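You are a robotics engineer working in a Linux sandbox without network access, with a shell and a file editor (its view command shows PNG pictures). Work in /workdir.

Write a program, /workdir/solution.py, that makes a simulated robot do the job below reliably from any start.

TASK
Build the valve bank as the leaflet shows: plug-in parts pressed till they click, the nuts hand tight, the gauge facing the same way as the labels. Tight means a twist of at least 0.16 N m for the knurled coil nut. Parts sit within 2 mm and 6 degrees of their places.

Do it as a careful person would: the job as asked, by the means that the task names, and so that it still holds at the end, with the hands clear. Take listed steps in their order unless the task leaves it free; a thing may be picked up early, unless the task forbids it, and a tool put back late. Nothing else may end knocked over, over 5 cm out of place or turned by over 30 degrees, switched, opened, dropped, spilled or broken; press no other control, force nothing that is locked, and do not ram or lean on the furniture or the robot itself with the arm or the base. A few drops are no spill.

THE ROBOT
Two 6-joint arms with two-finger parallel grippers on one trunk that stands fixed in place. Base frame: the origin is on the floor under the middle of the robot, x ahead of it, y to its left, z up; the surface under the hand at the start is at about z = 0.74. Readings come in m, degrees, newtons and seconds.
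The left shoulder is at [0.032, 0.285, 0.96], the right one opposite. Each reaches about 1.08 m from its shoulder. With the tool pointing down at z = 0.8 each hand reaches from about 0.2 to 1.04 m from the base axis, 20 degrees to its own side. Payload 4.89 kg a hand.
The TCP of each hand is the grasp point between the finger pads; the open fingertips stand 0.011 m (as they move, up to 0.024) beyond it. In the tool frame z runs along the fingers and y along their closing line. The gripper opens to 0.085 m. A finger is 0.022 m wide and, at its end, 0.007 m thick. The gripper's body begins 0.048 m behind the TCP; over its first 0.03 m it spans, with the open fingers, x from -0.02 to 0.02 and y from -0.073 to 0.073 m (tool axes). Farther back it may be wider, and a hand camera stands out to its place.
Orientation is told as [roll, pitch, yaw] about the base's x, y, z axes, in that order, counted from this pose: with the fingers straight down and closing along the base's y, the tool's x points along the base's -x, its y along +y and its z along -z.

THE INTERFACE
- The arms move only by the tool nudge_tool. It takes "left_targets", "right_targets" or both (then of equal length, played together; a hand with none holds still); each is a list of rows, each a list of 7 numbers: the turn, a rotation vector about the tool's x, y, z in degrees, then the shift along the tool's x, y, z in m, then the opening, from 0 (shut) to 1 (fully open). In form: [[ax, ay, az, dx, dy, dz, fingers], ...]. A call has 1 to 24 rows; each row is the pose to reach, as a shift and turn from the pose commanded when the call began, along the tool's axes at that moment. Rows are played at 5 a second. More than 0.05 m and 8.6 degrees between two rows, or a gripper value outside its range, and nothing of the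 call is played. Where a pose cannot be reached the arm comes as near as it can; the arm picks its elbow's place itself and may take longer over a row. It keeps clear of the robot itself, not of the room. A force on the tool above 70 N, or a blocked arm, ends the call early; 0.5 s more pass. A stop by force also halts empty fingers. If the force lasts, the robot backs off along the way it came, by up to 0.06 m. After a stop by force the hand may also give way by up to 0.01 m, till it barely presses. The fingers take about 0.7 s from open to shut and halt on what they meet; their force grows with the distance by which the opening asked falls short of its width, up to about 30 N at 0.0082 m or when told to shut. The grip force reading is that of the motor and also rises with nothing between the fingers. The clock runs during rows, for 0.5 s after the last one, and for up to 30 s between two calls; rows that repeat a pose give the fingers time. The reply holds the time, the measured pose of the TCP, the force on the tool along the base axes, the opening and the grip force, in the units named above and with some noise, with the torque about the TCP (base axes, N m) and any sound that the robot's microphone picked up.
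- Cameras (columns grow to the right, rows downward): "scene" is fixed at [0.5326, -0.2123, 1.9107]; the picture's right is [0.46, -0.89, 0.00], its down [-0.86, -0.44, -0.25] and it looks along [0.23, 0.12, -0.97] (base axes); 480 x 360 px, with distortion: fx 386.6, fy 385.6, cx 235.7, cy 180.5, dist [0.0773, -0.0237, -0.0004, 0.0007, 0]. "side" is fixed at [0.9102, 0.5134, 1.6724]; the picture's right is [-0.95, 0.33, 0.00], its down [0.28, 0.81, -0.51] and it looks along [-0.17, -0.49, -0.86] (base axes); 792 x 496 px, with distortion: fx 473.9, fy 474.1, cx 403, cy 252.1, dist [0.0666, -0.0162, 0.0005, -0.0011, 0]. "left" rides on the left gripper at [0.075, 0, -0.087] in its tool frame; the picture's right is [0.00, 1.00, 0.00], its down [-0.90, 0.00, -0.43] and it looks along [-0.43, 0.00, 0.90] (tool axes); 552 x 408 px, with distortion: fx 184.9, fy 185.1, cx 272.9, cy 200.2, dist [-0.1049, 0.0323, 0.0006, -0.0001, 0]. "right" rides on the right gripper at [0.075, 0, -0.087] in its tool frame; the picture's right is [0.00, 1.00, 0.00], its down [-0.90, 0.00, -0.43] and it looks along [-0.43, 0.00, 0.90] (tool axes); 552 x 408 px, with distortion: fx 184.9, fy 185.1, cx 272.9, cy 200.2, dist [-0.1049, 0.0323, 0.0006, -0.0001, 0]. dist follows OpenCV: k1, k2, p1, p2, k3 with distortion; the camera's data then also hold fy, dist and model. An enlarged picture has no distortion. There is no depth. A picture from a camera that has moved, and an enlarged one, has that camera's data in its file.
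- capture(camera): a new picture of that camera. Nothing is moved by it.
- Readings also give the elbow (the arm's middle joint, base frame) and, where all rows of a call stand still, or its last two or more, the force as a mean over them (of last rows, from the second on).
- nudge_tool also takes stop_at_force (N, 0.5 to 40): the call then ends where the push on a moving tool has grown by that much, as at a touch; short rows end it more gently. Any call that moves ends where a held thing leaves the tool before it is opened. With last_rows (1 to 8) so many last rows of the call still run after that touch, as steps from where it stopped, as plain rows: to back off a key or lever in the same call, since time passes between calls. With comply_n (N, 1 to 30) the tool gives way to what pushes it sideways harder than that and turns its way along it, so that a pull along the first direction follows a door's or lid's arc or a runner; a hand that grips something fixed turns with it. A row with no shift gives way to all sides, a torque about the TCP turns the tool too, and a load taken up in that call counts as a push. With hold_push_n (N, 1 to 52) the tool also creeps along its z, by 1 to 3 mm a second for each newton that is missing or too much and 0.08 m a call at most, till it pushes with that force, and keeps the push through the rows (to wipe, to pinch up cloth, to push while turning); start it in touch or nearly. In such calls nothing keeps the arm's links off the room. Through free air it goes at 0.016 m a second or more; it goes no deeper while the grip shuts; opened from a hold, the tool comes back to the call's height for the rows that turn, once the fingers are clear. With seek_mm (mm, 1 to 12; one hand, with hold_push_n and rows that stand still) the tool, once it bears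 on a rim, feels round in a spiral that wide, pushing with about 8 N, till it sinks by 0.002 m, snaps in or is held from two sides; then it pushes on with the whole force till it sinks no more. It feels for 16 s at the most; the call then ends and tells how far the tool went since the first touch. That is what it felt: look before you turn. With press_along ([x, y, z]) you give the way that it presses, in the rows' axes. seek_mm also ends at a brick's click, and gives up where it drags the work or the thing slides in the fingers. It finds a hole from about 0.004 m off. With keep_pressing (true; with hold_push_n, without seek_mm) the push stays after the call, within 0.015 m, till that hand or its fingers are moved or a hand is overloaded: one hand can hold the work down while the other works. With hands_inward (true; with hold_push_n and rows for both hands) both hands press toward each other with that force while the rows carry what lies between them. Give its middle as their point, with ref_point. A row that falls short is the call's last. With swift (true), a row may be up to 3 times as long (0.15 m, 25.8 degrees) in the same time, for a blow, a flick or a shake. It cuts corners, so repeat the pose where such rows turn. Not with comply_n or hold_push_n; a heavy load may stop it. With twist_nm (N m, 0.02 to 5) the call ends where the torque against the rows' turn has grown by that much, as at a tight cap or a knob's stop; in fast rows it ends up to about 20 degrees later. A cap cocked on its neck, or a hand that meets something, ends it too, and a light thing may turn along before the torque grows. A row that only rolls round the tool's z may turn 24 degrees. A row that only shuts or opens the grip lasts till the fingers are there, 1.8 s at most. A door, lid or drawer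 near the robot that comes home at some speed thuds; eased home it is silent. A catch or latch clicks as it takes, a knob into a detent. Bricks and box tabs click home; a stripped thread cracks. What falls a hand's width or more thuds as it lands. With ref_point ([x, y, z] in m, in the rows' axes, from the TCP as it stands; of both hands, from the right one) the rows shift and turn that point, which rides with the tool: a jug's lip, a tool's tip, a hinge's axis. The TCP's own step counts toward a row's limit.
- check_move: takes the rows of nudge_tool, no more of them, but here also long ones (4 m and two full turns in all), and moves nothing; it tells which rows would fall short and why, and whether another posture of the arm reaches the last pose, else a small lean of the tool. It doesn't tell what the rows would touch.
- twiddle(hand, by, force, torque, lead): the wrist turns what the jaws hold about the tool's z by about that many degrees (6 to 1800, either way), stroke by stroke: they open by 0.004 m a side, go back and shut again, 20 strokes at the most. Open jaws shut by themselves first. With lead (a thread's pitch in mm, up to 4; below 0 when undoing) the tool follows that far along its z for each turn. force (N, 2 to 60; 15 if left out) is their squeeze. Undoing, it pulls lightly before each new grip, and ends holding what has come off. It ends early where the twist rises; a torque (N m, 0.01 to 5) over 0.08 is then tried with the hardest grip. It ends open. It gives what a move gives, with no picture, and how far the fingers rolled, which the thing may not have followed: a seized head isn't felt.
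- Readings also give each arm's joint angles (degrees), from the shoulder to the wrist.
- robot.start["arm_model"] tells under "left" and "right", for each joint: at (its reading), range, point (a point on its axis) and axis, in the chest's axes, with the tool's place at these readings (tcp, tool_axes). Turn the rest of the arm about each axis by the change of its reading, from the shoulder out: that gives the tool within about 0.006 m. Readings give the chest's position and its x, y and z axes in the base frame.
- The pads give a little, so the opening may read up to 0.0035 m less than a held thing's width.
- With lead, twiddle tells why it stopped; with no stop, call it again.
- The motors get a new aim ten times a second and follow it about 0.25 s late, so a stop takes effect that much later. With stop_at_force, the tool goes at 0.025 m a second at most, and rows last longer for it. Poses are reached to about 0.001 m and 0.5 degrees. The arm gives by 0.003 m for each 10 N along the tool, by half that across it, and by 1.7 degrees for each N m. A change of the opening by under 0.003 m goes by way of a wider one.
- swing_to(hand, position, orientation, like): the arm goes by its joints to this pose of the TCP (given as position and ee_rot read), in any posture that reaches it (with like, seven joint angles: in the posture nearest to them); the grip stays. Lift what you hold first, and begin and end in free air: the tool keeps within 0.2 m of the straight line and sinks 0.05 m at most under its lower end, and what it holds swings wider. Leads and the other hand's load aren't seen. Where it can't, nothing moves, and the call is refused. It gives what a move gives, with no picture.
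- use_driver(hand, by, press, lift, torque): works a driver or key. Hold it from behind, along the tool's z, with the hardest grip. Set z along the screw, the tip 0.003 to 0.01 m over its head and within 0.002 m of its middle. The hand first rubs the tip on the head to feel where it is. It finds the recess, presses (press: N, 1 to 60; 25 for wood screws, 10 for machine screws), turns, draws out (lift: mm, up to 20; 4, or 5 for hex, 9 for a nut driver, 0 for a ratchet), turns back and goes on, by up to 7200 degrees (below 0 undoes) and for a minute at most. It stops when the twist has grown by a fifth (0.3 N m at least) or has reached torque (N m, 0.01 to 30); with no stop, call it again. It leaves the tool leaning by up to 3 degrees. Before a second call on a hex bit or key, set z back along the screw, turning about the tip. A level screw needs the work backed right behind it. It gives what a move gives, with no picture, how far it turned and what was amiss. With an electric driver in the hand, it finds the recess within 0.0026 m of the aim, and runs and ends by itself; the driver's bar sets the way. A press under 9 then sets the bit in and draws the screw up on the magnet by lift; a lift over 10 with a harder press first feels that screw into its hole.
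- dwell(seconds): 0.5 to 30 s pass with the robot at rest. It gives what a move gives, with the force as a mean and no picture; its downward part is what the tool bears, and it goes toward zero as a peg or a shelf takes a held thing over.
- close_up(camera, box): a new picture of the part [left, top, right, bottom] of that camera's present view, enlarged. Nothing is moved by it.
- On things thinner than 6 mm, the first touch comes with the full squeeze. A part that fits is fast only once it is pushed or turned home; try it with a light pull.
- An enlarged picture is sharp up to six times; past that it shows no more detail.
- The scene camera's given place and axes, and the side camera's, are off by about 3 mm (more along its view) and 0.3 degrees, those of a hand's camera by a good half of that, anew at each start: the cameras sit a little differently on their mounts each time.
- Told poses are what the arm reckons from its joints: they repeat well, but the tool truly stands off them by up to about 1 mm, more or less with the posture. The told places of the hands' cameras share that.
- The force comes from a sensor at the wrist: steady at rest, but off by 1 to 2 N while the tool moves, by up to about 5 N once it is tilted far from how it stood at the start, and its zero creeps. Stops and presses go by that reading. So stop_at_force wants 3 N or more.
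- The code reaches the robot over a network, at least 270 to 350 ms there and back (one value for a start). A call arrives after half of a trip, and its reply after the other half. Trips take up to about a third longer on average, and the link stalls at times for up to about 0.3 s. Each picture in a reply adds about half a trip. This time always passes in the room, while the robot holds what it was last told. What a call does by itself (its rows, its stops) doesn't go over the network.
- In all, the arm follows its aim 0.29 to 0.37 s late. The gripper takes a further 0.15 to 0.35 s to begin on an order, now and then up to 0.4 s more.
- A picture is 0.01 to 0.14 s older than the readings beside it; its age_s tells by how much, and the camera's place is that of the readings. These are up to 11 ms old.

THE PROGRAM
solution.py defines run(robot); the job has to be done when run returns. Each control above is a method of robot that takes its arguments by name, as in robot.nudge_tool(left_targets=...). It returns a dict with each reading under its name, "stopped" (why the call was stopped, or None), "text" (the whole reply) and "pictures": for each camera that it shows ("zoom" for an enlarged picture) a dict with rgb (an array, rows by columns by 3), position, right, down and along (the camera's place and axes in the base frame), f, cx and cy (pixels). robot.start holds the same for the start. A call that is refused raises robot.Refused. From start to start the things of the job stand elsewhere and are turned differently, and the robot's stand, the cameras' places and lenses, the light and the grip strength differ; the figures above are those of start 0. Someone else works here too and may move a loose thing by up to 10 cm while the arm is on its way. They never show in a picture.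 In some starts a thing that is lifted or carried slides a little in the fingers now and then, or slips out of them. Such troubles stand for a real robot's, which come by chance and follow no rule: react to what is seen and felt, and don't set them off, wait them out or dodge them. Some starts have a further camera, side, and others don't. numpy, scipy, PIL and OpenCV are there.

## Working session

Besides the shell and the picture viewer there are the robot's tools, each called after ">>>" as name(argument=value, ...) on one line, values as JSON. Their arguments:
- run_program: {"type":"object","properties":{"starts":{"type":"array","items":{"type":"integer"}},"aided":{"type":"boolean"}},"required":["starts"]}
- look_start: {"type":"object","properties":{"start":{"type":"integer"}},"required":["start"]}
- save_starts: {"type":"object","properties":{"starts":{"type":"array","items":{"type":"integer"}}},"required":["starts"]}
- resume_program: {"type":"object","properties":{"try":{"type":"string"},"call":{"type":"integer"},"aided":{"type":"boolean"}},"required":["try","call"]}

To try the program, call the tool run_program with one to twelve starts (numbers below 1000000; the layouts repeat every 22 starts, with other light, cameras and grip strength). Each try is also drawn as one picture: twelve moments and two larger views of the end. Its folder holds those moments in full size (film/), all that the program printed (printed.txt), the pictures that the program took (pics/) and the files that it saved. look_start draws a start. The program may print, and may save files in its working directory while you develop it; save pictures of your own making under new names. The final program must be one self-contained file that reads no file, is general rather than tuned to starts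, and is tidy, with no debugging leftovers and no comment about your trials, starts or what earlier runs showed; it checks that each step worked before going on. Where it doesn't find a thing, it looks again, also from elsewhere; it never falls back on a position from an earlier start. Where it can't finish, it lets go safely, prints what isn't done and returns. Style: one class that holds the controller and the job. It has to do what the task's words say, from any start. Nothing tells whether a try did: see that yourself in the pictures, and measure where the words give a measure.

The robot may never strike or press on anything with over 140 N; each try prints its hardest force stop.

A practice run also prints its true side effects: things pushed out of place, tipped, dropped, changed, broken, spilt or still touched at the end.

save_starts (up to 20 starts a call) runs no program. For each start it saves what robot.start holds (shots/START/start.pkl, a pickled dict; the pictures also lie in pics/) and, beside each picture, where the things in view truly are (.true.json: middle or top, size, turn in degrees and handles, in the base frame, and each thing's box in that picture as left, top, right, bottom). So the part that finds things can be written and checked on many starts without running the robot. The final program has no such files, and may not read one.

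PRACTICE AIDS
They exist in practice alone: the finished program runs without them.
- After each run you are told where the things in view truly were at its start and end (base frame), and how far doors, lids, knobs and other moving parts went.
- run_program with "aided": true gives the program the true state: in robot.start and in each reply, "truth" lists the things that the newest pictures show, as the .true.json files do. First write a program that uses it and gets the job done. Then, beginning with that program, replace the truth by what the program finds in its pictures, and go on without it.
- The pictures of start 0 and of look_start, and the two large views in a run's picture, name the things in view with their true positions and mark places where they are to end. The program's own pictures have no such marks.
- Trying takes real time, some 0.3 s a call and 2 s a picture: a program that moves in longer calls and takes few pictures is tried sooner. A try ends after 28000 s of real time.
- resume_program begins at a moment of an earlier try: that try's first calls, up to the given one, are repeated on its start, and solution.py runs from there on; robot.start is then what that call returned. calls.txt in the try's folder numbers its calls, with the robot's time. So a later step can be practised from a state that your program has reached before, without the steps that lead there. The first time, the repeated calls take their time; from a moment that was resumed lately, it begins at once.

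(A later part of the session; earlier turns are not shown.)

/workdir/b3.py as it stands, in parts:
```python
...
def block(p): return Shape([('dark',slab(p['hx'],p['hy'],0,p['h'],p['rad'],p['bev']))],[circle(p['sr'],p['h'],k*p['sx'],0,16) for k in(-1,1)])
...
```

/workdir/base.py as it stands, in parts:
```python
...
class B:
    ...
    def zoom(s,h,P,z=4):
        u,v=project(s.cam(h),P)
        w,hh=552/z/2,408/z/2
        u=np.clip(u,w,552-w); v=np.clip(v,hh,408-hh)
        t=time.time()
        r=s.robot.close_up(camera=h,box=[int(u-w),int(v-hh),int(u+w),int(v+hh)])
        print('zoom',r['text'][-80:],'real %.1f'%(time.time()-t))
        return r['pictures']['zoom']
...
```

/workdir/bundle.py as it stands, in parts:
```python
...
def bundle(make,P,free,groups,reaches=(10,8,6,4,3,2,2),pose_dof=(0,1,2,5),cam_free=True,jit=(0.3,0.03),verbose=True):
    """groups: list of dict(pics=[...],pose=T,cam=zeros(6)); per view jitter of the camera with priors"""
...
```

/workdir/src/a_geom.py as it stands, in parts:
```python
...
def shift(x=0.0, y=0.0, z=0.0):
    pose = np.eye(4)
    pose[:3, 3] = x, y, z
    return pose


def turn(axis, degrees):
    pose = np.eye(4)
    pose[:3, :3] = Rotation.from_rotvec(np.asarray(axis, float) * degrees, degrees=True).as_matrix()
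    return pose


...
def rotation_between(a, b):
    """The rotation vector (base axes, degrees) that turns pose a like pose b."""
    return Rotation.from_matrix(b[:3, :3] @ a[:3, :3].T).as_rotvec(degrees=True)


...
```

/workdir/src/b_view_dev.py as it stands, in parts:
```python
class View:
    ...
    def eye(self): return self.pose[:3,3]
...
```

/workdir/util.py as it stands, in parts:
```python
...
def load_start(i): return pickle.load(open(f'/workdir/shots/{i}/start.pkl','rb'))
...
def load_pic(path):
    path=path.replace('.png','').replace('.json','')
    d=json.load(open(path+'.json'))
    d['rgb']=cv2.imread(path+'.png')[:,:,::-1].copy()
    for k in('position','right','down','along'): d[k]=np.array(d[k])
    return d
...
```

```bash
cd /workdir; cat > b5.py <<'E'
exec(open('/workdir/bundle.py').read())
np.set_printoptions(precision=2,suppress=True,linewidth=150)
import pickle,sys
from util import *
MR=turn(Y,-25.52)[:3,:3]@turn(Z,90)[:3,:3]
for d in('005_start21','005_start3'):
    log=pickle.load(open(f'runs/{d}/log.pkl','rb'))
    fs=sorted(glob.glob(f'runs/{d}/pics/*zoom.png'))
    A=[];b=[]
    for r,f in zip(log,fs):
        C=View(load_pic(f)).pose
        R=C[:3,:3]@MR.T
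        R2=Rotation.from_euler('xyz',r['right_ee_rot'],degrees=True).as_matrix()@np.diag([-1,1,-1])
        A.append(np.hstack([R,np.eye(3)])); b.append((C[:3,3]-r['right_position'])*1000)
    x=np.linalg.lstsq(np.vstack(A),np.concatenate(b),rcond=None)[0]
    print(d,x); print((np.concatenate(b)-np.vstack(A)@x).reshape(-1,3).T)
for i in range(22):
    s=load_start(i); out=[]
    for h in('left','right'):
        C=View(s['pictures'][h]).pose; R=C[:3,:3]@MR.T
        out.append((C[:3,3]-s[h+'_position'])*1000-R@[75.3,0,-87.5])
        out.append(rotation_between(shift()@np.block([[np.array(s['arm_model'][h]['tool_axes']).T,np.zeros((3,1))],[np.zeros((1,3)),1]]),np.block([[R,np.zeros((3,1))],[np.zeros((1,3)),1]])))
        out.append((np.array(s['arm_model'][h]['tcp'])@np.array(s['chest axes'])+s['chest position']-s[h+'_position'])*1000)
    print(i,*out)
E
python3 b5.py
```

```text
005_start21 [ 75.13   0.19 -87.64   0.08   1.45   0.22]
[[ 0.09  0.02 -0.11  0.16  0.02  0.39  0.32  0.04  0.44 -0.06  0.48 -0.08 -0.32  0.39  0.11 -0.34 -0.34 -0.44 -0.44 -0.34]
 [ 0.59  0.   -0.13 -0.07  0.02  0.07 -0.08 -0.36  0.33 -0.1  -0.17 -0.27  0.34 -0.49  0.52 -0.04 -0.04 -0.04 -0.04 -0.04]
 [-0.2  -0.26 -0.12 -0.16  0.09  0.31 -0.09 -0.48 -0.29  0.12  0.66  0.34 -0.26 -0.36  0.42  0.06  0.06  0.05  0.05  0.06]]
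005_start3 [ 75.11  -0.08 -87.24   0.8    0.44   0.19]
[[ 0.12 -0.04  0.   -0.1  -0.17  0.14 -0.11  0.07  0.02 -0.19 -0.2   0.48 -0.22  0.09  0.01  0.03  0.03  0.02  0.02  0.02]
 [-0.18  0.23  0.28  0.01  0.16  0.16 -0.18  0.05  0.13  0.   -0.25  0.1   0.51 -0.09 -0.1  -0.17 -0.17 -0.17 -0.17 -0.16]
 [ 0.02 -0.33 -0.03  0.41  0.05  0.4   0.2  -0.66  0.34 -0.09 -0.01 -0.12  0.22 -0.1   0.27 -0.11 -0.11 -0.12 -0.11 -0.12]]
0 [-0.3  1.  -0.3] [ 0.09 -0.01  0.02] [-0.14  0.14  0.  ] [-0.87  0.96  0.42] [ 0.07 -0.02  0.01] [-0.13 -0.07  0.  ]
1 [ 0.12 -0.89 -0.35] [ 0.01  0.1  -0.04] [-0.11 -0.11  0.1 ] [ 0.57 -0.9   0.18] [-0.01  0.12 -0.05] [ 0.01 -0.    0.2 ]
2 [-0.55  1.01 -0.65] [ 0.06  0.02 -0.08] [-0.1  0.2  0. ] [-1.27  0.92  0.44] [ 0.07  0.02 -0.06] [0.  0.3 0. ]
3 [ 0.97  0.1  -0.33] [-0.03  0.04  0.  ] [ 0.14 -0.18  0.1 ] [1.04 0.53 0.05] [-0.04  0.05 -0.01] [ 0.17  0.03 -0.1 ]
4 [-0.43 -0.82 -0.44] [ 0.    0.03 -0.05] [ 0.03 -0.04  0.  ] [-0.35 -1.32  0.26] [-0.03  0.05 -0.03] [0.02 0.17 0.  ]
5 [ 0.53  0.66 -0.16] [-0.05  0.03 -0.1 ] [ 0.12 -0.21  0.1 ] [0.05 0.78 0.06] [-0.06  0.03 -0.09] [ 0.01 -0.34  0.1 ]
6 [ 0.28  0.55 -0.42] [ 0.02  0.01 -0.16] [ 0.12 -0.01 -0.1 ] [0.38 0.96 0.29] [ 0.01 -0.   -0.16] [ 0.22  0.06 -0.  ]
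7 [ 1.33 -0.61 -0.18] [-0.05  0.01 -0.06] [-0.03 -0.07  0.1 ] [ 1.4  -0.33  0.3 ] [-0.03  0.03 -0.07] [-0.12 -0.04 -0.1 ]
8 [ 1.06  0.32 -0.53] [ 0.05  0.08 -0.03] [-0.23 -0.21  0.1 ] [1.13 1.15 0.34] [ 0.08  0.07 -0.03] [-0.16  0.23  0.1 ]
9 [ 1.21 -0.5  -0.27] [-0.05  0.04  0.04] [ 0.13 -0.04  0.1 ] [ 1.45 -0.3   0.16] [-0.05  0.03  0.04] [ 0.09 -0.04 -0.  ]
10 [ 0.88 -0.28 -0.62] [-0.03  0.06  0.06] [ 0.   0.2 -0.2] [ 1.16 -0.13 -0.02] [-0.02  0.08  0.04] [ 0.   0.1 -0.3]
11 [ 0.88 -0.62 -0.32] [ 0.01  0.06 -0.02] [-0.1 -0.1  0. ] [ 1.53 -0.42  0.44] [ 0.02  0.06 -0.03] [ 0.1 -0.3  0.1]
12 [ 0.79  0.5  -0.29] [ 0.    0.06 -0.  ] [-0.11 -0.14  0.1 ] [0.96 0.83 0.4 ] [0.01 0.05 0.03] [-0.   -0.07  0.1 ]
13 [ 0.73 -0.79 -0.16] [-0.03  0.06 -0.01] [ 0.15 -0.02  0.  ] [ 0.82 -0.83  0.22] [-0.05  0.04 -0.01] [-0.15 -0.08 -0.1 ]
14 [-0.05  1.08 -0.73] [-0.02  0.1  -0.11] [-0.06  0.08  0.  ] [-0.83  1.2   0.29] [-0.01  0.09 -0.12] [-0.08  0.05  0.2 ]
15 [-0.73 -0.53 -0.23] [-0.03  0.03  0.05] [ 0.07 -0.06  0.1 ] [-0.87 -1.04  0.52] [-0.04  0.05  0.06] [ 0.06 -0.27  0.1 ]
16 [ 1.18  0.67 -0.69] [0.06 0.08 0.01] [ 0.11  0.16 -0.2 ] [0.88 1.17 0.1 ] [0.06 0.09 0.01] [-0.02  0.24 -0.1 ]
17 [ 0.48  0.64 -0.22] [ 0.01  0.   -0.08] [-0.1 -0.2  0. ] [0.43 1.03 0.11] [ 0.01 -0.02 -0.08] [ 0.   0.1 -0.1]
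18 [-0.27 -0.84 -0.29] [ 0.01 -0.06 -0.11] [-0.1  0.2 -0.1] [-0.31 -1.31  0.37] [-0.01 -0.06 -0.11] [-0.2  0.1  0.1]
19 [ 1.49 -0.33 -0.21] [-0.01  0.01  0.01] [0.19 0.07 0.2 ] [1.63 0.25 0.51] [-0.01  0.    0.02] [0.17 0.24 0.1 ]
20 [ 1.28  0.3  -0.3 ] [ 0.02  0.03 -0.13] [-0.09  0.25  0.3 ] [1.11 0.69 0.31] [ 0.01  0.06 -0.13] [-0.05  0.22  0.5 ]
21 [ 0.64  1.15 -0.47] [-0.02  0.01  0.03] [ 0.22 -0.08 -0.2 ] [0.41 1.42 0.41] [-0.02  0.01  0.03] [ 0.19 -0.1   0.  ]
```

```bash
cd /workdir && ls -la && ls runs src && cat base.py && cat body.py
```

```text
total 22468
drwxr-xr-x  7 agent agent    4096 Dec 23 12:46 .
drwxr-xr-x 22 root  root     4096 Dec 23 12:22 ..
-rw-r--r--  1 agent agent    1495 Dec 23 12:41 b1.py
-rw-r--r--  1 agent agent    1804 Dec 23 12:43 b2.py
-rw-r--r--  1 agent agent    4476 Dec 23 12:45 b3.py
-rw-r--r--  1 agent agent    1105 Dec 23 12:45 b4.py
-rw-r--r--  1 agent agent    1290 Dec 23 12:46 b5.py
-rw-r--r--  1 agent agent    3244 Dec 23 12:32 base.py
-rw-r--r--  1 agent agent    2300 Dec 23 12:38 body.py
-rw-r--r--  1 agent agent    3344 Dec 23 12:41 bundle.py
-rw-r--r--  1 agent agent     278 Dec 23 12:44 cams.pkl
-rw-r--r--  1 agent agent    1451 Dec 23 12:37 fitman.py
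-rw-r--r--  1 agent agent     926 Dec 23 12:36 grid.py
-rw-r--r--  1 agent agent 4307317 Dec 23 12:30 m_o0.png
-rw-r--r--  1 agent agent 3649570 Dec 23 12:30 m_o1.png
-rw-r--r--  1 agent agent 3105387 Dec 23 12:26 m_scene0.png
-rw-r--r--  1 agent agent 2592608 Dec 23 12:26 m_scene1.png
-rw-r--r--  1 agent agent     754 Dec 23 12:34 mont.py
-rw-r--r--  1 agent agent     735 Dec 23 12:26 montage.py
drwxr-xr-x  2 agent agent    4096 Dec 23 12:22 pics
drwxr-xr-x  6 agent agent    4096 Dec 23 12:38 runs
drwxr-xr-x 24 agent agent    4096 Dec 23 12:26 shots
-rw-r--r--  1 agent agent    5544 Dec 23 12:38 solution.py
drwxr-xr-x  2 agent agent    4096 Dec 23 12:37 src
drwxr-xr-x  3 agent agent    4096 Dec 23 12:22 start0
-rw-r--r--  1 agent agent    1237 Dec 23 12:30 util.py
-rw-r--r--  1 agent agent 2860869 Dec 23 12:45 v.png
-rw-r--r--  1 agent agent 4753981 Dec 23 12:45 v2.png
-rw-r--r--  1 agent agent 1623493 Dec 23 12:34 v3.png
runs:
003_start21
004_start21
005_start21
005_start3

src:
a_geom.py
b_view_dev.py
import numpy as np, time, pickle
from scipy.spatial.transform import Rotation as Rot
R0=np.diag([-1.,1,-1])
def rot(axis,deg): return Rot.from_rotvec(np.radians(deg)*np.asarray(axis,float)).as_matrix()
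def ori(yaw=0,tilt=0): return rot((0,0,1),yaw)@rot((0,1,0),-tilt)@R0
def project(pic,P):
    q=(np.asarray(P)-pic['position'])@np.array([pic['right'],pic['down'],pic['along']]).T
    x,y=q[...,0]/q[...,2],q[...,1]/q[...,2]
    if 'dist' in pic:
        k1,k2,p1,p2,k3=pic['dist']; r=x*x+y*y; s=1+r*(k1+r*(k2+r*k3))
        x,y=x*s+2*p1*x*y+p2*(r+2*x*x), y*s+p1*(r+2*y*y)+2*p2*x*y
    return np.stack([pic['f']*x+pic['cx'],pic.get('fy',pic['f'])*y+pic['cy']],-1)
class B:
    def __init__(s,robot):
        s.robot=robot; s.r=robot.start; s.cmd={h:s.meas(h) for h in('left','right')}; s.open={h:min(1,s.r[h+'_finger_gap']/0.085) for h in ('left','right')}
        s.intr={h:dict(f=184.9,fy=185.1,cx=272.9,cy=200.2,dist=[-0.1049,0.0323,0.0006,-0.0001,0]) for h in('left','right')}
    def meas(s,h):
        return np.array(s.r[h+'_position']),Rot.from_euler('xyz',s.r[h+'_ee_rot'],degrees=True).as_matrix()@R0
    def move(s,h,p=None,R=None,o=None,step=0.04,hold=0,**kw):
        p0,Q0=s.cmd[h]
        p=p0 if p is None else np.array(p,float); R=Q0 if R is None else R
        if o is not None: s.open[h]=o
        rv=Rot.from_matrix(Q0.T@R).as_rotvec()
        n=max(1,int(np.ceil(max(np.linalg.norm(p-p0)/step,np.degrees(np.linalg.norm(rv))/8))))
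        poses=[(p0+(p-p0)*k/n,Q0@Rot.from_rotvec(rv*k/n).as_matrix()) for k in range(1,n+1)]
        poses+=[poses[-1]]*hold
        while poses:
            ch,poses=poses[:24],poses[24:]
            p0,Q0=s.cmd[h]
            rows=[[*np.degrees(Rot.from_matrix(Q0.T@Q).as_rotvec()),*(Q0.T@(q-p0)),s.open[h]] for q,Q in ch]
            rows=[[float(v) for v in r] for r in rows]
            t=time.time()
            s.r=s.robot.nudge_tool(**{h+'_targets':rows},**kw)
            s.cmd[h]=ch[-1]
            m,Q=s.meas(h)
            print(h,'t',s.r['time'],'real %.1f'%(time.time()-t),'pos',m,'err',np.round((m-ch[-1][0])*1000,1),np.round(np.degrees(Rot.from_matrix(Q@ch[-1][1].T).as_rotvec()),2),'F',s.r[h+'_wrist_force'],'T',s.r[h+'_ft_torque'],'gap',s.r[h+'_finger_gap'],s.r[h+'_gripper_force'],s.r['stopped'],list(s.r.get('pictures',{})), s.r.get('sound',''))
            if s.r['stopped']:
                print(s.r['text'])
                s.cmd[h]=s.meas(h); break
        return s.r
    def cam(s,h):
        p,R=s.meas(h)
        al=np.array([-0.4308,0,0.9024]); dn=np.array([-0.9024,0,-0.4308])
        return dict(position=p+R@np.array([0.0755,0,-0.0875]),right=R[:,1],down=R@dn,along=R@al,**s.intr[h])
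    def zoom(s,h,P,z=4):
        u,v=project(s.cam(h),P)
        w,hh=552/z/2,408/z/2
        u=np.clip(u,w,552-w); v=np.clip(v,hh,408-hh)
        t=time.time()
        r=s.robot.close_up(camera=h,box=[int(u-w),int(v-hh),int(u+w),int(v+hh)])
        print('zoom',r['text'][-80:],'real %.1f'%(time.time()-t))
        return r['pictures']['zoom']
    def view(s,h,P,yaw,tilt,d,z,ang=15):
        R=ori(yaw,tilt)
        a=np.radians(ang)
        c=np.array([0.0755,0,-0.0875])+d*np.array([-np.sin(a),0,np.cos(a)])
        s.move(h,np.array(P)-R@c,R)
        return s.zoom(h,P,z)
def run(robot):
    b=B(robot)
    M={0.7019:(0.85,-0.167),0.6895:(0.908,-0.126)}[robot.start['left_position'][0]]
    M=np.array([*M,0.768]); log=[]
    b.move('right',[0.75,-0.2,0.95],ori(0,0))
    for dy,yaw,tilt,d,z in [(0.115,0,15,0.18,3),(0.115,40,30,0.18,3),(0.115,-30,35,0.18,3),(0.03,0,10,0.18,3),(0.03,60,20,0.18,3),(-0.03,0,30,0.18,3),(0,0,20,0.3,2.5),
          (-0.115,0,0,0.18,3),(-0.115,0,20,0.18,3),(-0.115,0,40,0.18,3),(-0.115,80,10,0.18,3),(-0.115,-80,10,0.18,3),(-0.115,-140,-10,0.18,3),(-0.115,-140,-40,0.18,3),(-0.115,-40,30,0.25,4)]:
        b.view('right',M+[0,dy,0],yaw,tilt,d,z); log.append({k:v for k,v in b.r.items() if k!='pictures'})
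    b.move('right',M+[0,0,0.07],ori(0,10))
    for o in (1,0.7,0.4,0.2,0):
        b.move('right',o=o,hold=2)
        p,R=b.meas('right'); b.zoom('right',p,2.5); log.append({k:v for k,v in b.r.items() if k!='pictures'})
    robot.capture(camera='right')
    robot.close_up(camera='side',box=[250,100,550,400])
    # fine positioning
    for tgt in ([0.8,-0.1,0.86],[0.85,-0.25,0.84],[0.88,-0.07,0.84]):
        tgt=np.array(tgt); R=ori(0,15)
        b.move('right',tgt,R)
        r=robot.dwell(seconds=0.5); print('dwell',(np.array(r['right_position'])-tgt)*1000,r['right_ee_rot'])
        r=robot.dwell(seconds=2); print('dwell',(np.array(r['right_position'])-tgt)*1000,r['right_ee_rot']); b.r=r
        for k in range(3):
            p,Q=b.meas('right')
            b.move('right',b.cmd['right'][0]+tgt-p); print('  corr',(b.meas('right')[0]-tgt)*1000)
        for k in range(3):
            b.move('right',b.cmd['right'][0]+[0,0,-0.01]); print('  down',(b.meas('right')[0]-tgt)*1000)
    # the left hand looks at the right one
    b.move('right',[0.75,-0.05,0.9],ori(0,0),o=0.4)
    b.move('left',[0.72,0.2,0.95],ori(0,0))
    b.move('left',[0.72,0.2,0.93],ori(-90,55)); b.zoom('left',[0.75,-0.05,0.96],2)
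    b.move('right',R=ori(90,0)); b.zoom('left',[0.75,-0.05,0.96],2)
    b.move('right',o=1); b.zoom('left',[0.75,-0.05,0.96],2)
    b.move('right',o=0,hold=2); b.zoom('left',[0.75,-0.05,0.96],2)
    if M[0]>0.9:
        b.move('right',[0.7,-0.3,0.95],ori(0,0),o=1)
        for yaw,tilt in((0,0),(0,40),(-70,40),(70,40)):
            b.view('right',(0.725,-0.415,0.75),yaw,tilt,0.2,3.5)
    pickle.dump(log,open('log.pkl','wb'))
```

```bash
cd /workdir && cat src/a_geom.py && cat src/b_view_dev.py
```

```text
"""Builds the valve bank: gaskets, valves, blanking block, coils, nuts, silencers, coupling, gauge."""
from dataclasses import dataclass, field
from itertools import product

import cv2
import numpy as np
from scipy.spatial import ConvexHull
from scipy.spatial.transform import Rotation

MM = 1e-3
X, Y, Z = np.eye(3)


# ---------------------------------------------------------------- poses

def shift(x=0.0, y=0.0, z=0.0):
    pose = np.eye(4)
    pose[:3, 3] = x, y, z
    return pose


def turn(axis, degrees):
    pose = np.eye(4)
    pose[:3, :3] = Rotation.from_rotvec(np.asarray(axis, float) * degrees, degrees=True).as_matrix()
    return pose


def inverse(pose):
    back = np.eye(4)
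    back[:3, :3] = pose[:3, :3].T
    back[:3, 3] = -pose[:3, :3].T @ pose[:3, 3]
    return back


def carry(pose, points):
    return points @ pose[:3, :3].T + pose[:3, 3]


def moved(pose, offset):
    return shift(*offset) @ pose


def turned(pose, rotation, about=None):
    """The pose turned by a rotation vector (base axes, degrees) about a point, by default its own origin."""
    about = pose[:3, 3] if about is None else about
    return shift(*about) @ turn(rotation, 1) @ shift(*-about) @ pose


def rotation_between(a, b):
    """The rotation vector (base axes, degrees) that turns pose a like pose b."""
    return Rotation.from_matrix(b[:3, :3] @ a[:3, :3].T).as_rotvec(degrees=True)


def heading(vector):
    return np.degrees(np.arctan2(vector[1], vector[0]))


def wrap(degrees, period=360):
    return (degrees + period / 2) % period - period / 2


def length(vector):
    return np.linalg.norm(vector, axis=-1)


# ---------------------------------------------------------------- shapes (given in mm)

def circle(radius, z, x=0, y=0, sides=32):
    angle = np.linspace(0, 2 * np.pi, sides, endpoint=False)
    return np.stack([x + radius * np.cos(angle), y + radius * np.sin(angle), np.full(sides, z)], 1)


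def rectangle(half_x, half_y, z, x=0, y=0, radius=0):
    angle = np.radians([0, 30, 60, 90] if radius else [0])
    return np.array([(x + sx * (half_x - radius) + radius * np.cos(a + k * np.pi / 2),
                      y + sy * (half_y - radius) + radius * np.sin(a + k * np.pi / 2), z)
                     for k, (sx, sy) in enumerate([(1, 1), (-1, 1), (-1, -1), (1, -1)]) for a in angle])


def lathe(profile, x=0, y=0, sides=32):
    return np.vstack([circle(radius, z, x, y, sides) for radius, z in profile])


def slab(half_x, half_y, low, high, radius=0, bevel=0):
    levels = [(bevel, low), (0, low + bevel), (0, high - bevel), (bevel, high)]
    return np.vstack([rectangle(half_x - cut, half_y - cut, z, radius=max(radius - cut, 0)) for cut, z in levels])


class Shape:
    """A rigid thing made of coloured convex solids, with sample points on the edges that a camera can see."""

    def __init__(self, solids, marks=(), spacing=1.0):
        self.corners, self.planes, self.colours = [], [], []
        edges = []
        for colour, corners in solids:
            hull = ConvexHull(corners)
            self.colours.append(colour)
            self.corners.append(corners[hull.vertices] * MM)
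            self.planes.append(np.unique(hull.equations.round(5), axis=0) * [1, 1, 1, MM])
            normals = hull.equations[:, :3]
            for face, others in enumerate(hull.neighbors):
                for other in others[others > face]:
                    bend = normals[face] @ normals[other]
                    if bend < 0.9999:
                        ends = corners[np.intersect1d(hull.simplices[face], hull.simplices[other])]
                        edges.append((*ends, normals[face], normals[other], bend < 0.3))
        for outline in marks:
            normal = np.cross(outline[1] - outline[0], outline[2] - outline[1])
            normal /= length(normal)
            edges += [(a, b, normal, normal, True) for a, b in zip(outline, np.roll(outline, -1, 0))]
        samples = []
        for a, b, first, second, sharp in edges:
            count = int(np.ceil(length(b - a) / spacing))
            samples += [(*(a + (b - a) * (k + 0.5) / count) * MM, *(b - a) / length(b - a), *first, *second, sharp,
                         length(b - a) / count) for k in range(count)]
        samples = np.array(samples)
        self.points, self.tangents, self.first, self.second = np.split(samples[:, :12], 4, axis=1)
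        self.sharp, self.weights = samples[:, 12] > 0, samples[:, 13]
        self.hull = np.vstack(self.corners)

    def hides(self, points, eye, margin):
        """Which points lie behind the shape, grown by the margin, as seen from the eye (shape's own frame)."""
        hidden = np.zeros(len(points), bool)
        for planes in self.planes:
            depth = points @ planes[:, :3].T + planes[:, 3] - margin
            rate = (eye - points) @ planes[:, :3].T
            crossing = -depth / np.where(np.abs(rate) < 1e-12, 1e-12, rate)
            enters = np.where(rate < 0, crossing, 0).max(1)
            leaves = np.where(rate >= 0, crossing, 1).min(1)
            hidden |= np.maximum(enters, 0) < np.minimum(leaves, 1)
        return hidden

    def seen_edges(self, eye):
        """Indices of the samples on outlines and sharp edges that face the eye."""
        sight = eye - self.points
        first, second = (self.first * sight).sum(1) > 0, (self.second * sight).sum(1) > 0
        index = np.flatnonzero((first != second) | (first & self.sharp))
        return index[~self.hides(self.points[index], eye, -0.15 * MM)]
class View:
    def __init__(self, picture, correction=np.eye(4)):
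        axes = np.array([picture["right"], picture["down"], picture["along"]], float).T
        self.pose = np.eye(4)
        self.pose[:3, :3] = Rotation.from_matrix(axes).as_matrix()
        self.pose[:3, 3] = picture["position"]
        self.pose = self.pose @ correction
        self.focal = np.array([picture["f"], picture.get("fy", picture["f"])])
        self.centre = np.array([picture["cx"], picture["cy"]])
        self.dist = picture.get("dist")
        self.rgb = picture["rgb"]
        self.size = np.array(self.rgb.shape[1::-1])
        self.tone = cv2.GaussianBlur(np.log(self.rgb.astype(np.float32) + 40), (0, 0), 0.8)
        self.blockers=[]
    @property
    def eye(self): return self.pose[:3,3]
    def project(self, points):
        local = (points - self.eye) @ self.pose[:3, :3]
        flat = local[..., :2] / np.maximum(local[..., 2:], 1e-3)
        if self.dist is not None:
            k1, k2, p1, p2, k3 = self.dist
            x, y = flat[..., 0], flat[..., 1]
            r = x * x + y * y
            gain = 1 + r * (k1 + r * (k2 + r * k3))
            flat = np.stack([x * gain + 2 * p1 * x * y + p2 * (r + 2 * x * x),
                             y * gain + p1 * (r + 2 * y * y) + 2 * p2 * x * y], -1)
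        return flat * self.focal + self.centre
    def inside(self, pixels, border=0):
        return ((pixels >= border) & (pixels < self.size - 1 - border)).all(-1)
    def sample(self, image, pixels):
        return cv2.remap(image, pixels.astype(np.float32), None, cv2.INTER_LINEAR, borderMode=cv2.BORDER_REPLICATE)
    def edges(self, shape, pose):
        index = shape.seen_edges(carry(inverse(pose), self.eye))
        points = carry(pose, shape.points[index])
        pixels = self.project(points)
        keep = self.inside(pixels, 4)
        for other, where in self.blockers:
            back = inverse(where)
            keep &= ~other.hides(carry(back, points), carry(back, self.eye), 1.5 * MM)
        along = self.project(points + shape.tangents[index] @ pose[:3, :3].T * 1e-4) - pixels
        scale = length(along) + 1e-9
        normals = along[:, ::-1] * [1, -1] / scale[:, None]
        weights = shape.weights[index] * scale / np.median(scale) if len(index) else scale
        return index[keep], pixels[keep], normals[keep], weights[keep]
    def find_edges(self, pixels, normals, reach):
        steps = np.arange(-int(reach) - 3, int(reach) + 4)
        line = pixels[:, None] + steps[:, None] * normals[:, None]
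        side = normals[:, None, ::-1] * [1, -1]
        profile = sum(self.sample(self.tone, line + k * side) for k in (-1.5, 0, 1.5)) / 3
        slope = length(profile[:, 2:] - profile[:, :-2]) / 2
        a, b, c = slope[:, :-2], slope[:, 1:-1], slope[:, 2:]
        merit = np.where((b >= a) & (b > c), b * np.exp(-0.5 * (steps[2:-2] / reach) ** 2), 0)
        best = merit.argmax(1)
        a, b, c, merit = (v[np.arange(len(best)), best] for v in (a, b, c, merit))
        offset = steps[2:-2][best] + np.clip(0.5 * (a - c) / np.minimum(a - 2 * b + c, -1e-6), -0.5, 0.5)
        return offset, np.where(merit > 0, b, 0)

def nudged(pose, step):
    return moved(turned(pose, step[3:]), step[:3]*MM)

def fit(views, shape, pose, freedom, reaches=(10,6,4,3,2,2), prior=None):
    """freedom: (k,6) steps in mm / degrees"""
    freedom=np.array(freedom,float)
    for reach in reaches:
        J=[];r=[];w=[]
        for view in views:
            index,pixels,normals,weights=view.edges(shape,pose)
            if not len(index): continue
            off,strength=view.find_edges(pixels,normals,reach)
            J.append(np.stack([((view.project(carry(nudged(pose,f*0.01),shape.points[index]))-pixels)*normals).sum(1)*100 for f in freedom],1))
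            r.append(off); w.append(weights*np.clip((strength-0.015)/0.06,0,1))
        J=np.vstack(J); r=np.concatenate(r); w=np.concatenate(w)
        d=np.zeros(len(freedom))
        for it in range(6):
            W=w/(1+((r-J@d)/(reach/3))**2)
            d=np.linalg.solve(J.T@(J*W[:,None])+1e-1*np.eye(len(d)),J.T@(W*r))
        pose=nudged(pose,d@freedom)
    e=r-J@d
    return pose, dict(n=len(r),inl=float((w*(np.abs(e)<1)).sum()/max(w.sum(),1e-9)),rms=float(np.sqrt((W*e*e).sum()/W.sum())),cover=float((w>0.3).mean()))

def draw(view,shape,pose,im=None,s=2,col=(0,255,255)):
    if im is None: im=cv2.resize(view.rgb[:,:,::-1],None,fx=s,fy=s,interpolation=cv2.INTER_CUBIC)
    _,px,_,_=view.edges(shape,pose)
    for u in px: cv2.circle(im,(int(round(((u[0]+.5)*s-.5)*16)),int(round(((u[1]+.5)*s-.5)*16))),10,col,-1,cv2.LINE_AA,4)
    return im
```

```bash
cd /workdir && cat util.py mont.py b2.py b3.py bundle.py
```

```text
import pickle, json, glob, numpy as np, cv2
def load_start(i): return pickle.load(open(f'/workdir/shots/{i}/start.pkl','rb'))
def truth(i):
    T={}
    for f in glob.glob(f'/workdir/shots/{i}/pics/*.true.json'):
        for t in json.load(open(f))['things']:
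            T[(t['name'],tuple(t['centre']))]=t
    return list(T.values())
def load_pic(path):
    path=path.replace('.png','').replace('.json','')
    d=json.load(open(path+'.json'))
    d['rgb']=cv2.imread(path+'.png')[:,:,::-1].copy()
    for k in('position','right','down','along'): d[k]=np.array(d[k])
    return d
def project(pic,P):
    q=(P-pic['position'])@np.array([pic['right'],pic['down'],pic['along']]).T
    x,y=q[...,0]/q[...,2],q[...,1]/q[...,2]
    if 'dist' in pic:
        k1,k2,p1,p2,k3=pic['dist']; r=x*x+y*y; s=1+r*(k1+r*(k2+r*k3))
        x,y=x*s+2*p1*x*y+p2*(r+2*x*x), y*s+p1*(r+2*y*y)+2*p2*x*y
    return np.stack([pic['f']*x+pic['cx'],pic.get('fy',pic['f'])*y+pic['cy']],-1)
def ortho(pic,x0,x1,y0,y1,z,res):
    xs=np.arange(x1,x0,-res); ys=np.arange(y1,y0,-res)
    X,Y=np.meshgrid(xs,ys,indexing='ij')
    uv=project(pic,np.stack([X,Y,np.full_like(X,z)],-1)).astype(np.float32)
    return cv2.remap(pic['rgb'],uv[...,0],uv[...,1],cv2.INTER_CUBIC)
import cv2,glob,numpy as np,sys
def mont(fs,out,cols=3,w=640):
    ims=[]
    for f in fs:
        im=cv2.imread(f); im=cv2.resize(im,(w,int(w*408/552)),interpolation=cv2.INTER_CUBIC)
        cv2.putText(im,f.split('/')[-1][:-4],(5,20),0,0.6,(0,255,255),2); ims.append(im)
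    while len(ims)%cols: ims.append(ims[0]*0)
    cv2.imwrite(out,np.vstack([np.hstack(ims[i:i+cols]) for i in range(0,len(ims),cols)]))
if __name__=='__main__':
    d=sys.argv[1]; a=int(sys.argv[2]); b=int(sys.argv[3])
    fs=sorted(glob.glob(f'/workdir/runs/{d}*/pics/*.png'))
    fs=[f for f in fs if a<=int(f.split('/')[-1].split('_')[0])<=b]
    cols=int(sys.argv[4]) if len(sys.argv)>4 else 3
    mont(fs,sys.argv[5] if len(sys.argv)>5 else '/workdir/v.png',cols,1920//cols)
exec(open('/workdir/bundle.py').read())
np.set_printoptions(precision=4,suppress=True,linewidth=150)
def manifold(p):
    solids=[('alu',slab(p['hx'],p['hy'],-p['H'],0,p['rad'],p['bev']))]
    marks=[]
    for k in range(4):
        y=(1.5-k)*p['pitch']
        for sx in(-1,1):
            solids.append(('brass',lathe([(p['pr'],0),(p['pr'],p['ph']-p['pc']),(p['pt'],p['ph'])],sx*p['px'],y,24)))
            marks.append(circle(p['pb'],p['pbz'],sx*p['px'],y,16))
        marks.append(rectangle(p['lw'],p['ll'],p['lz'],p['lx'],y))
        marks.append(np.array([[p['fx'],y+b*p['fl'],p['fz']+a*p['fw']] for a,b in((1,1),(-1,1),(-1,-1),(1,-1))]))
    for x,y in((p['gx'],p['gy']),(p['cx'],p['cy']),(p['s1'],p['sy']),(p['s2'],p['sy'])): marks.append(circle(p['hr'],0,x,y,24))
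    return Shape(solids,marks)
P=dict(hx=45.,hy=180.,H=26.,rad=4.,bev=1.2,pitch=58,pr=3.85,ph=11.,pc=2.,pt=2.7,pb=1.85,pbz=11.,px=14.,lw=3.5,ll=17.,lx=-40.,lz=0.1,gx=18.,gy=146.,cx=-24.,cy=146.,s1=22.,s2=-22.,sy=-148.,hr=5.3,fx=-45.1,fl=20.,fz=-12.,fw=6.)
G=[]
import pickle
cams=pickle.load(open('cams.pkl','rb'))
for (d,M),c in zip((('005_start21',(0.8495,-0.168)),('005_start3',(0.9005,-0.120))),cams):
    fs=sorted(glob.glob(f'runs/{d}/pics/*zoom.png'))[:15]
    G.append(dict(pics=[load_pic(f) for f in fs],pose=shift(*M,0.768),cam=c))
P=bundle(manifold,P,['hx','hy','H','pitch','pr','ph','pb','px','lw','ll','lx','gx','gy','cx','cy','s1','s2','sy','hr','pt','bev','fl','fz','fw','pc'],G,reaches=(4,3,2,2,2,1.5))
S=manifold(P)
for g in G: print(g['pose'][:3,3],rotation_between(np.eye(4),g['pose']),g['cam']); print(g['jit'].std(0))
pickle.dump([g['cam'] for g in G],open('cams.pkl','wb'))
ims=[draw(G[0]['views'][i],S,G[0]['pose']) for i in(0,2,7,9)]
cv2.imwrite('v.png',np.vstack([np.hstack(ims[:2]),np.hstack(ims[2:4])]))
exec(open('/workdir/bundle.py').read())
np.set_printoptions(precision=4,suppress=True,linewidth=150)
import pickle,sys
cams=pickle.load(open('cams.pkl','rb'))
d='runs/004_start21/pics/'
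def alongx(c,z): return c[:,[2,0,1]]+[0,0,z]
def hexa(p,r,lo,hi): return lathe([(r,lo),(r,hi)],sides=6)
def valve(p):
    s=[('body',slab(p['hx'],p['hy'],0,p['h'],p['rad'],p['bev'])),('steel',lathe([(p['r1'],p['h']),(p['r1'],p['z1'])])),('steel',lathe([(p['r2'],p['z1']),(p['r2'],p['z2']-1.5),(p['r2']-1.2,p['z2'])]))]
    for k in(-1,1):
        s.append(('brass',lathe([(p['fr'],k*p['f1']),(p['fr'],k*p['f2'])],sides=6)[:,[2,1,0]]+[0,0,p['fz']]))
        s.append(('brass',lathe([(p['fr'],k*p['hx']),(p['fr'],k*p['f0'])],sides=6)[:,[2,1,0]]+[0,0,p['fz']]))
    return Shape(s)
def block(p): return Shape([('dark',slab(p['hx'],p['hy'],0,p['h'],p['rad'],p['bev']))],[circle(p['sr'],p['h'],k*p['sx'],0,16) for k in(-1,1)])
def gasket(p): return Shape([('orange',slab(p['hx'],p['hy'],0,p['h'],p['rad'],0))],[circle(p['sr'],p['h'],k*p['sx'],0,24) for k in(-1,1)])
def coil(p): return Shape([('dark',lathe([(p['r']-p['b'],0),(p['r'],p['b']),(p['r'],p['h']-p['b']),(p['r']-p['b'],p['h'])])),('steel',lathe([(p['r2'],p['z1']),(p['r2'],p['z2'])]))],[circle(p['sr'],p['h'])])
def nut(p): return Shape([('yellow',lathe([(p['r']-p['b'],0),(p['r'],p['b']),(p['r'],p['h']-p['b']),(p['r']-p['b'],p['h'])]))],[circle(p['sr'],p['h'])])
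def stem(p): return ('brass',lathe([(p['sr']-1,0),(p['sr'],1.2),(p['sr'],p['z1'])]))
def silencer(p): return Shape([stem(p),('brass',hexa(p,p['hr'],p['z1'],p['z2'])),('copper',lathe([(p['r'],p['z2']),(p['r'],p['z3']),(p['rt'],p['z4']-1),(p['rt']-1,p['z4'])]))])
def coupling(p): return Shape([stem(p),('brass',hexa(p,p['hr'],p['z1'],p['z2'])),('steel',lathe([(p['r'],p['z2']),(p['r'],p['z3'])])),('red',lathe([(p['rt'],p['z3']),(p['rt'],p['z4'])]))],[circle(p['b'],p['z4'])])
def gauge(p): return Shape([stem(p),('brass',lathe([(p['hr'],p['z1']),(p['hr'],p['z2'])],sides=6)[:,[1,0,2]] if p['alt'] else hexa(p,p['hr'],p['z1'],p['z2'])),('dark',alongx(lathe([(p['r']-p['b'],-p['t']),(p['r'],-p['t']+p['b']),(p['r'],p['t']-p['b']),(p['r']-p['b'],p['t'])]),p['zc']))],[alongx(circle(p['fr'],-p['t']-0.1),p['zc'])[::-1]])
Z0=0.7405
J={
'valve':(valve,dict(hx=26,hy=15,h=28,rad=2,bev=0.6,r1=5,z1=55,r2=4,z2=67,fr=6,f0=29,f1=32,f2=36,fz=16),['h','hx','hy','r1','z1','r2','z2','fr','fz','f1','f2'],[(['035'],shift(0.988,-0.11,Z0)@turn(Z,33+90),0),(['058','061','064'],shift(0.626,0.209,0.74)@turn(Z,61),None)]),
'block':(block,dict(hx=26,hy=15,h=16,rad=2,bev=0.6,sr=3,sx=14),['hx','hy','h','sr','sx'],[(['042'],shift(0.994,-0.497,Z0)@turn(Z,116),0)]),
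'gasket':(gasket,dict(hx=27,hy=16,h=3,rad=4,sr=4.7,sx=14),['hx','hy','sr','sx','rad'],[(['017','020','022'],shift(0.674,-0.22,0.7575)@turn(Z,-4),0)]),
'coil':(coil,dict(r=15.7,b=1,h=30,r2=16,z1=8,z2=22,sr=5.5),['r','b','h','r2','z1','z2','sr'],[(['025','027'],shift(0.634,0.002,Z0),0)]),
'nut':(nut,dict(r=12.7,b=0.7,h=12,sr=4.2),['r','b','h','sr'],[(['030','032'],shift(0.728,-0.002,Z0),0)]),
'silencer':(silencer,dict(sr=4,z1=11,hr=9.2,z2=18,r=7.5,z3=30,rt=5,z4=42),['sr','z1','hr','z2','r','z3','rt','z4'],[(['052','055'],shift(0.7765,-0.2985,Z0)@turn(Z,-12),0),(['050'],shift(0.7805,-0.497,0.748)@turn(Z,181)@turn(Y,90)@turn(Z,30),0)]),
'coupling':(coupling,dict(sr=4,z1=11,hr=9.2,z2=21,r=7.3,z3=32,rt=7,z4=36,b=3.5),['sr','z1','hr','z2','r','z3','rt','z4','b'],[(['045','047'],shift(0.676,-0.503,Z0)@turn(Z,-65),0)]),
'gauge':(gauge,dict(sr=4,z1=11,hr=7.5,z2=22,r=21,b=1,t=11,zc=42,fr=19,alt=1),['sr','z1','hr','r','b','t','zc','fr'],[(['037','040'],shift(0.973,-0.233,0.7515)@turn(Z,-99)@turn(Y,90)@shift(0,0,-0.0315),0)]),
}
ims=[]
for name in sys.argv[1:]:
    make,P,free,gs=J[name]
    G=[dict(pics=[load_pic(d+n+'_zoom') for n in ns],pose=T,cam=cams[0] if c==0 else np.zeros(6),dof=(0,1,2,5) if len(ns)>1 else (0,1,5)) for ns,T,c in gs]
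    if name=='silencer': G[1]['dof']=(0,1,3,4,5)
    print(name)
    bundle(make,P,[],G,reaches=(25,20,15,10),cam_free=False,verbose=False,jit=(0.5,0.03))
    P=bundle(make,P,free,G,reaches=(10,8,6,4,3,2,2),cam_free=False,verbose=False,jit=(0.3 if name!='valve' else 1,0.03))
    S=make(P)
    for g in G:
        print(g['pose'][:3,3],rotation_between(np.eye(4),g['pose']))
        for v in g['views']: ims.append(draw(v,S,g['pose'])[110:710,250:850])
while len(ims)%4: ims.append(ims[0]*0)
cv2.imwrite('v.png',np.vstack([np.hstack(ims[i:i+4]) for i in range(0,len(ims),4)]))
exec(open('/workdir/src/a_geom.py').read()); exec(open('/workdir/src/b_view_dev.py').read())
from util import load_pic
from scipy.spatial import cKDTree
import glob
def corr(c): return shift(*c[:3]*MM)@turn(c[3:],1)
def bundle(make,P,free,groups,reaches=(10,8,6,4,3,2,2),pose_dof=(0,1,2,5),cam_free=True,jit=(0.3,0.03),verbose=True):
    """groups: list of dict(pics=[...],pose=T,cam=zeros(6)); per view jitter of the camera with priors"""
    P=dict(P)
    for g in groups:
        g.setdefault('jit',np.zeros((len(g['pics']),6)))
        g['views']=[View(p) for p in g['pics']]; g['base']=[v.pose.copy() for v in g['views']]
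    for reach in reaches:
        S=make(P); Sd=[make({**P,k:P[k]+0.05}) for k in free]
        n=len(free)+sum(12+6*len(g['pics']) for g in groups)
        Js=[];rs=[];ws=[]; prior=np.zeros(n); cur=np.zeros(n); prior[:len(free)]=1
        o=len(free)
        for g in groups:
            prior[o:o+6]=[1e-3 if k in g.get('dof',pose_dof) else 1e9 for k in range(6)]
            prior[o+6:o+12]=(np.array([1/4]*3+[1/0.04]*3)*10 if cam_free else 1e9); cur[o+6:o+12]=g['cam'] if cam_free else 0
            for i,v in enumerate(g['views']):
                def setp(dc=np.zeros(6),dj=np.zeros(6)):
                    v.pose=nudged(g['base'][i]@corr(g['cam']+dc),g['jit'][i]+dj)
                setp()
                idx,px,nr,w=v.edges(S,g['pose'])
                prior[o+12+6*i:o+18+6*i]=np.array([1/jit[0]**2]*3+[1/jit[1]**2]*3)*10; cur[o+12+6*i:o+18+6*i]=g['jit'][i]
                if not len(idx): continue
                off,st=v.find_edges(px,nr,reach)
                J=np.zeros((len(idx),n))
                pts=carry(g['pose'],S.points[idx])
                for k,s2 in enumerate(Sd):
                    _,p2,n2,_=v.edges(s2,g['pose'])
                    d,j=cKDTree(np.hstack([p2,8*np.stack([n2[:,0]**2,n2[:,0]*n2[:,1]],1)])).query(np.hstack([px,8*np.stack([nr[:,0]**2,nr[:,0]*nr[:,1]],1)]))
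                    J[:,k]=np.clip(((p2[j]-px)*nr).sum(1)/0.05,-12,12)*(d<4)
                for k in range(6):
                    e=np.eye(6)[k]*0.01
                    J[:,o+k]=((v.project(carry(nudged(g['pose'],e),S.points[idx]))-px)*nr).sum(1)*100
                for k in range(6):
                    e=np.eye(6)[k]*0.01
                    setp(dc=e); J[:,o+6+k]=((v.project(pts)-px)*nr).sum(1)*100
                    setp(dj=e); J[:,o+12+6*i+k]=((v.project(pts)-px)*nr).sum(1)*100
                setp()
                Js.append(J); rs.append(off); ws.append(w*np.clip((st-0.015)/0.06,0,1))
            o+=12+6*len(g['pics'])
        J=np.vstack(Js); r=np.concatenate(rs); w=np.concatenate(ws); d=np.zeros(n)
        for it in range(6):
            W=w/(1+((r-J@d)/(reach/3))**2)
            d=np.linalg.solve(J.T@(J*W[:,None])+np.diag(prior),J.T@(W*r)-prior*cur)
        for k,f in enumerate(free): P[f]+=d[k]
        o=len(free)
        for g in groups:
            g['pose']=nudged(g['pose'],d[o:o+6]); g['cam']=g['cam']+d[o+6:o+12]
            g['jit']+=d[o+12:o+12+6*len(g['pics'])].reshape(-1,6)
            o+=12+6*len(g['pics'])
            for i,v in enumerate(g['views']): v.pose=nudged(g['base'][i]@corr(g['cam']),g['jit'][i])
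        e=r-J@d
        if verbose: print(reach,'inl %.3f'%((w*(np.abs(e)<1)).sum()/w.sum()))
    print({k:round(float(v),2) for k,v in P.items()})
    return P
```

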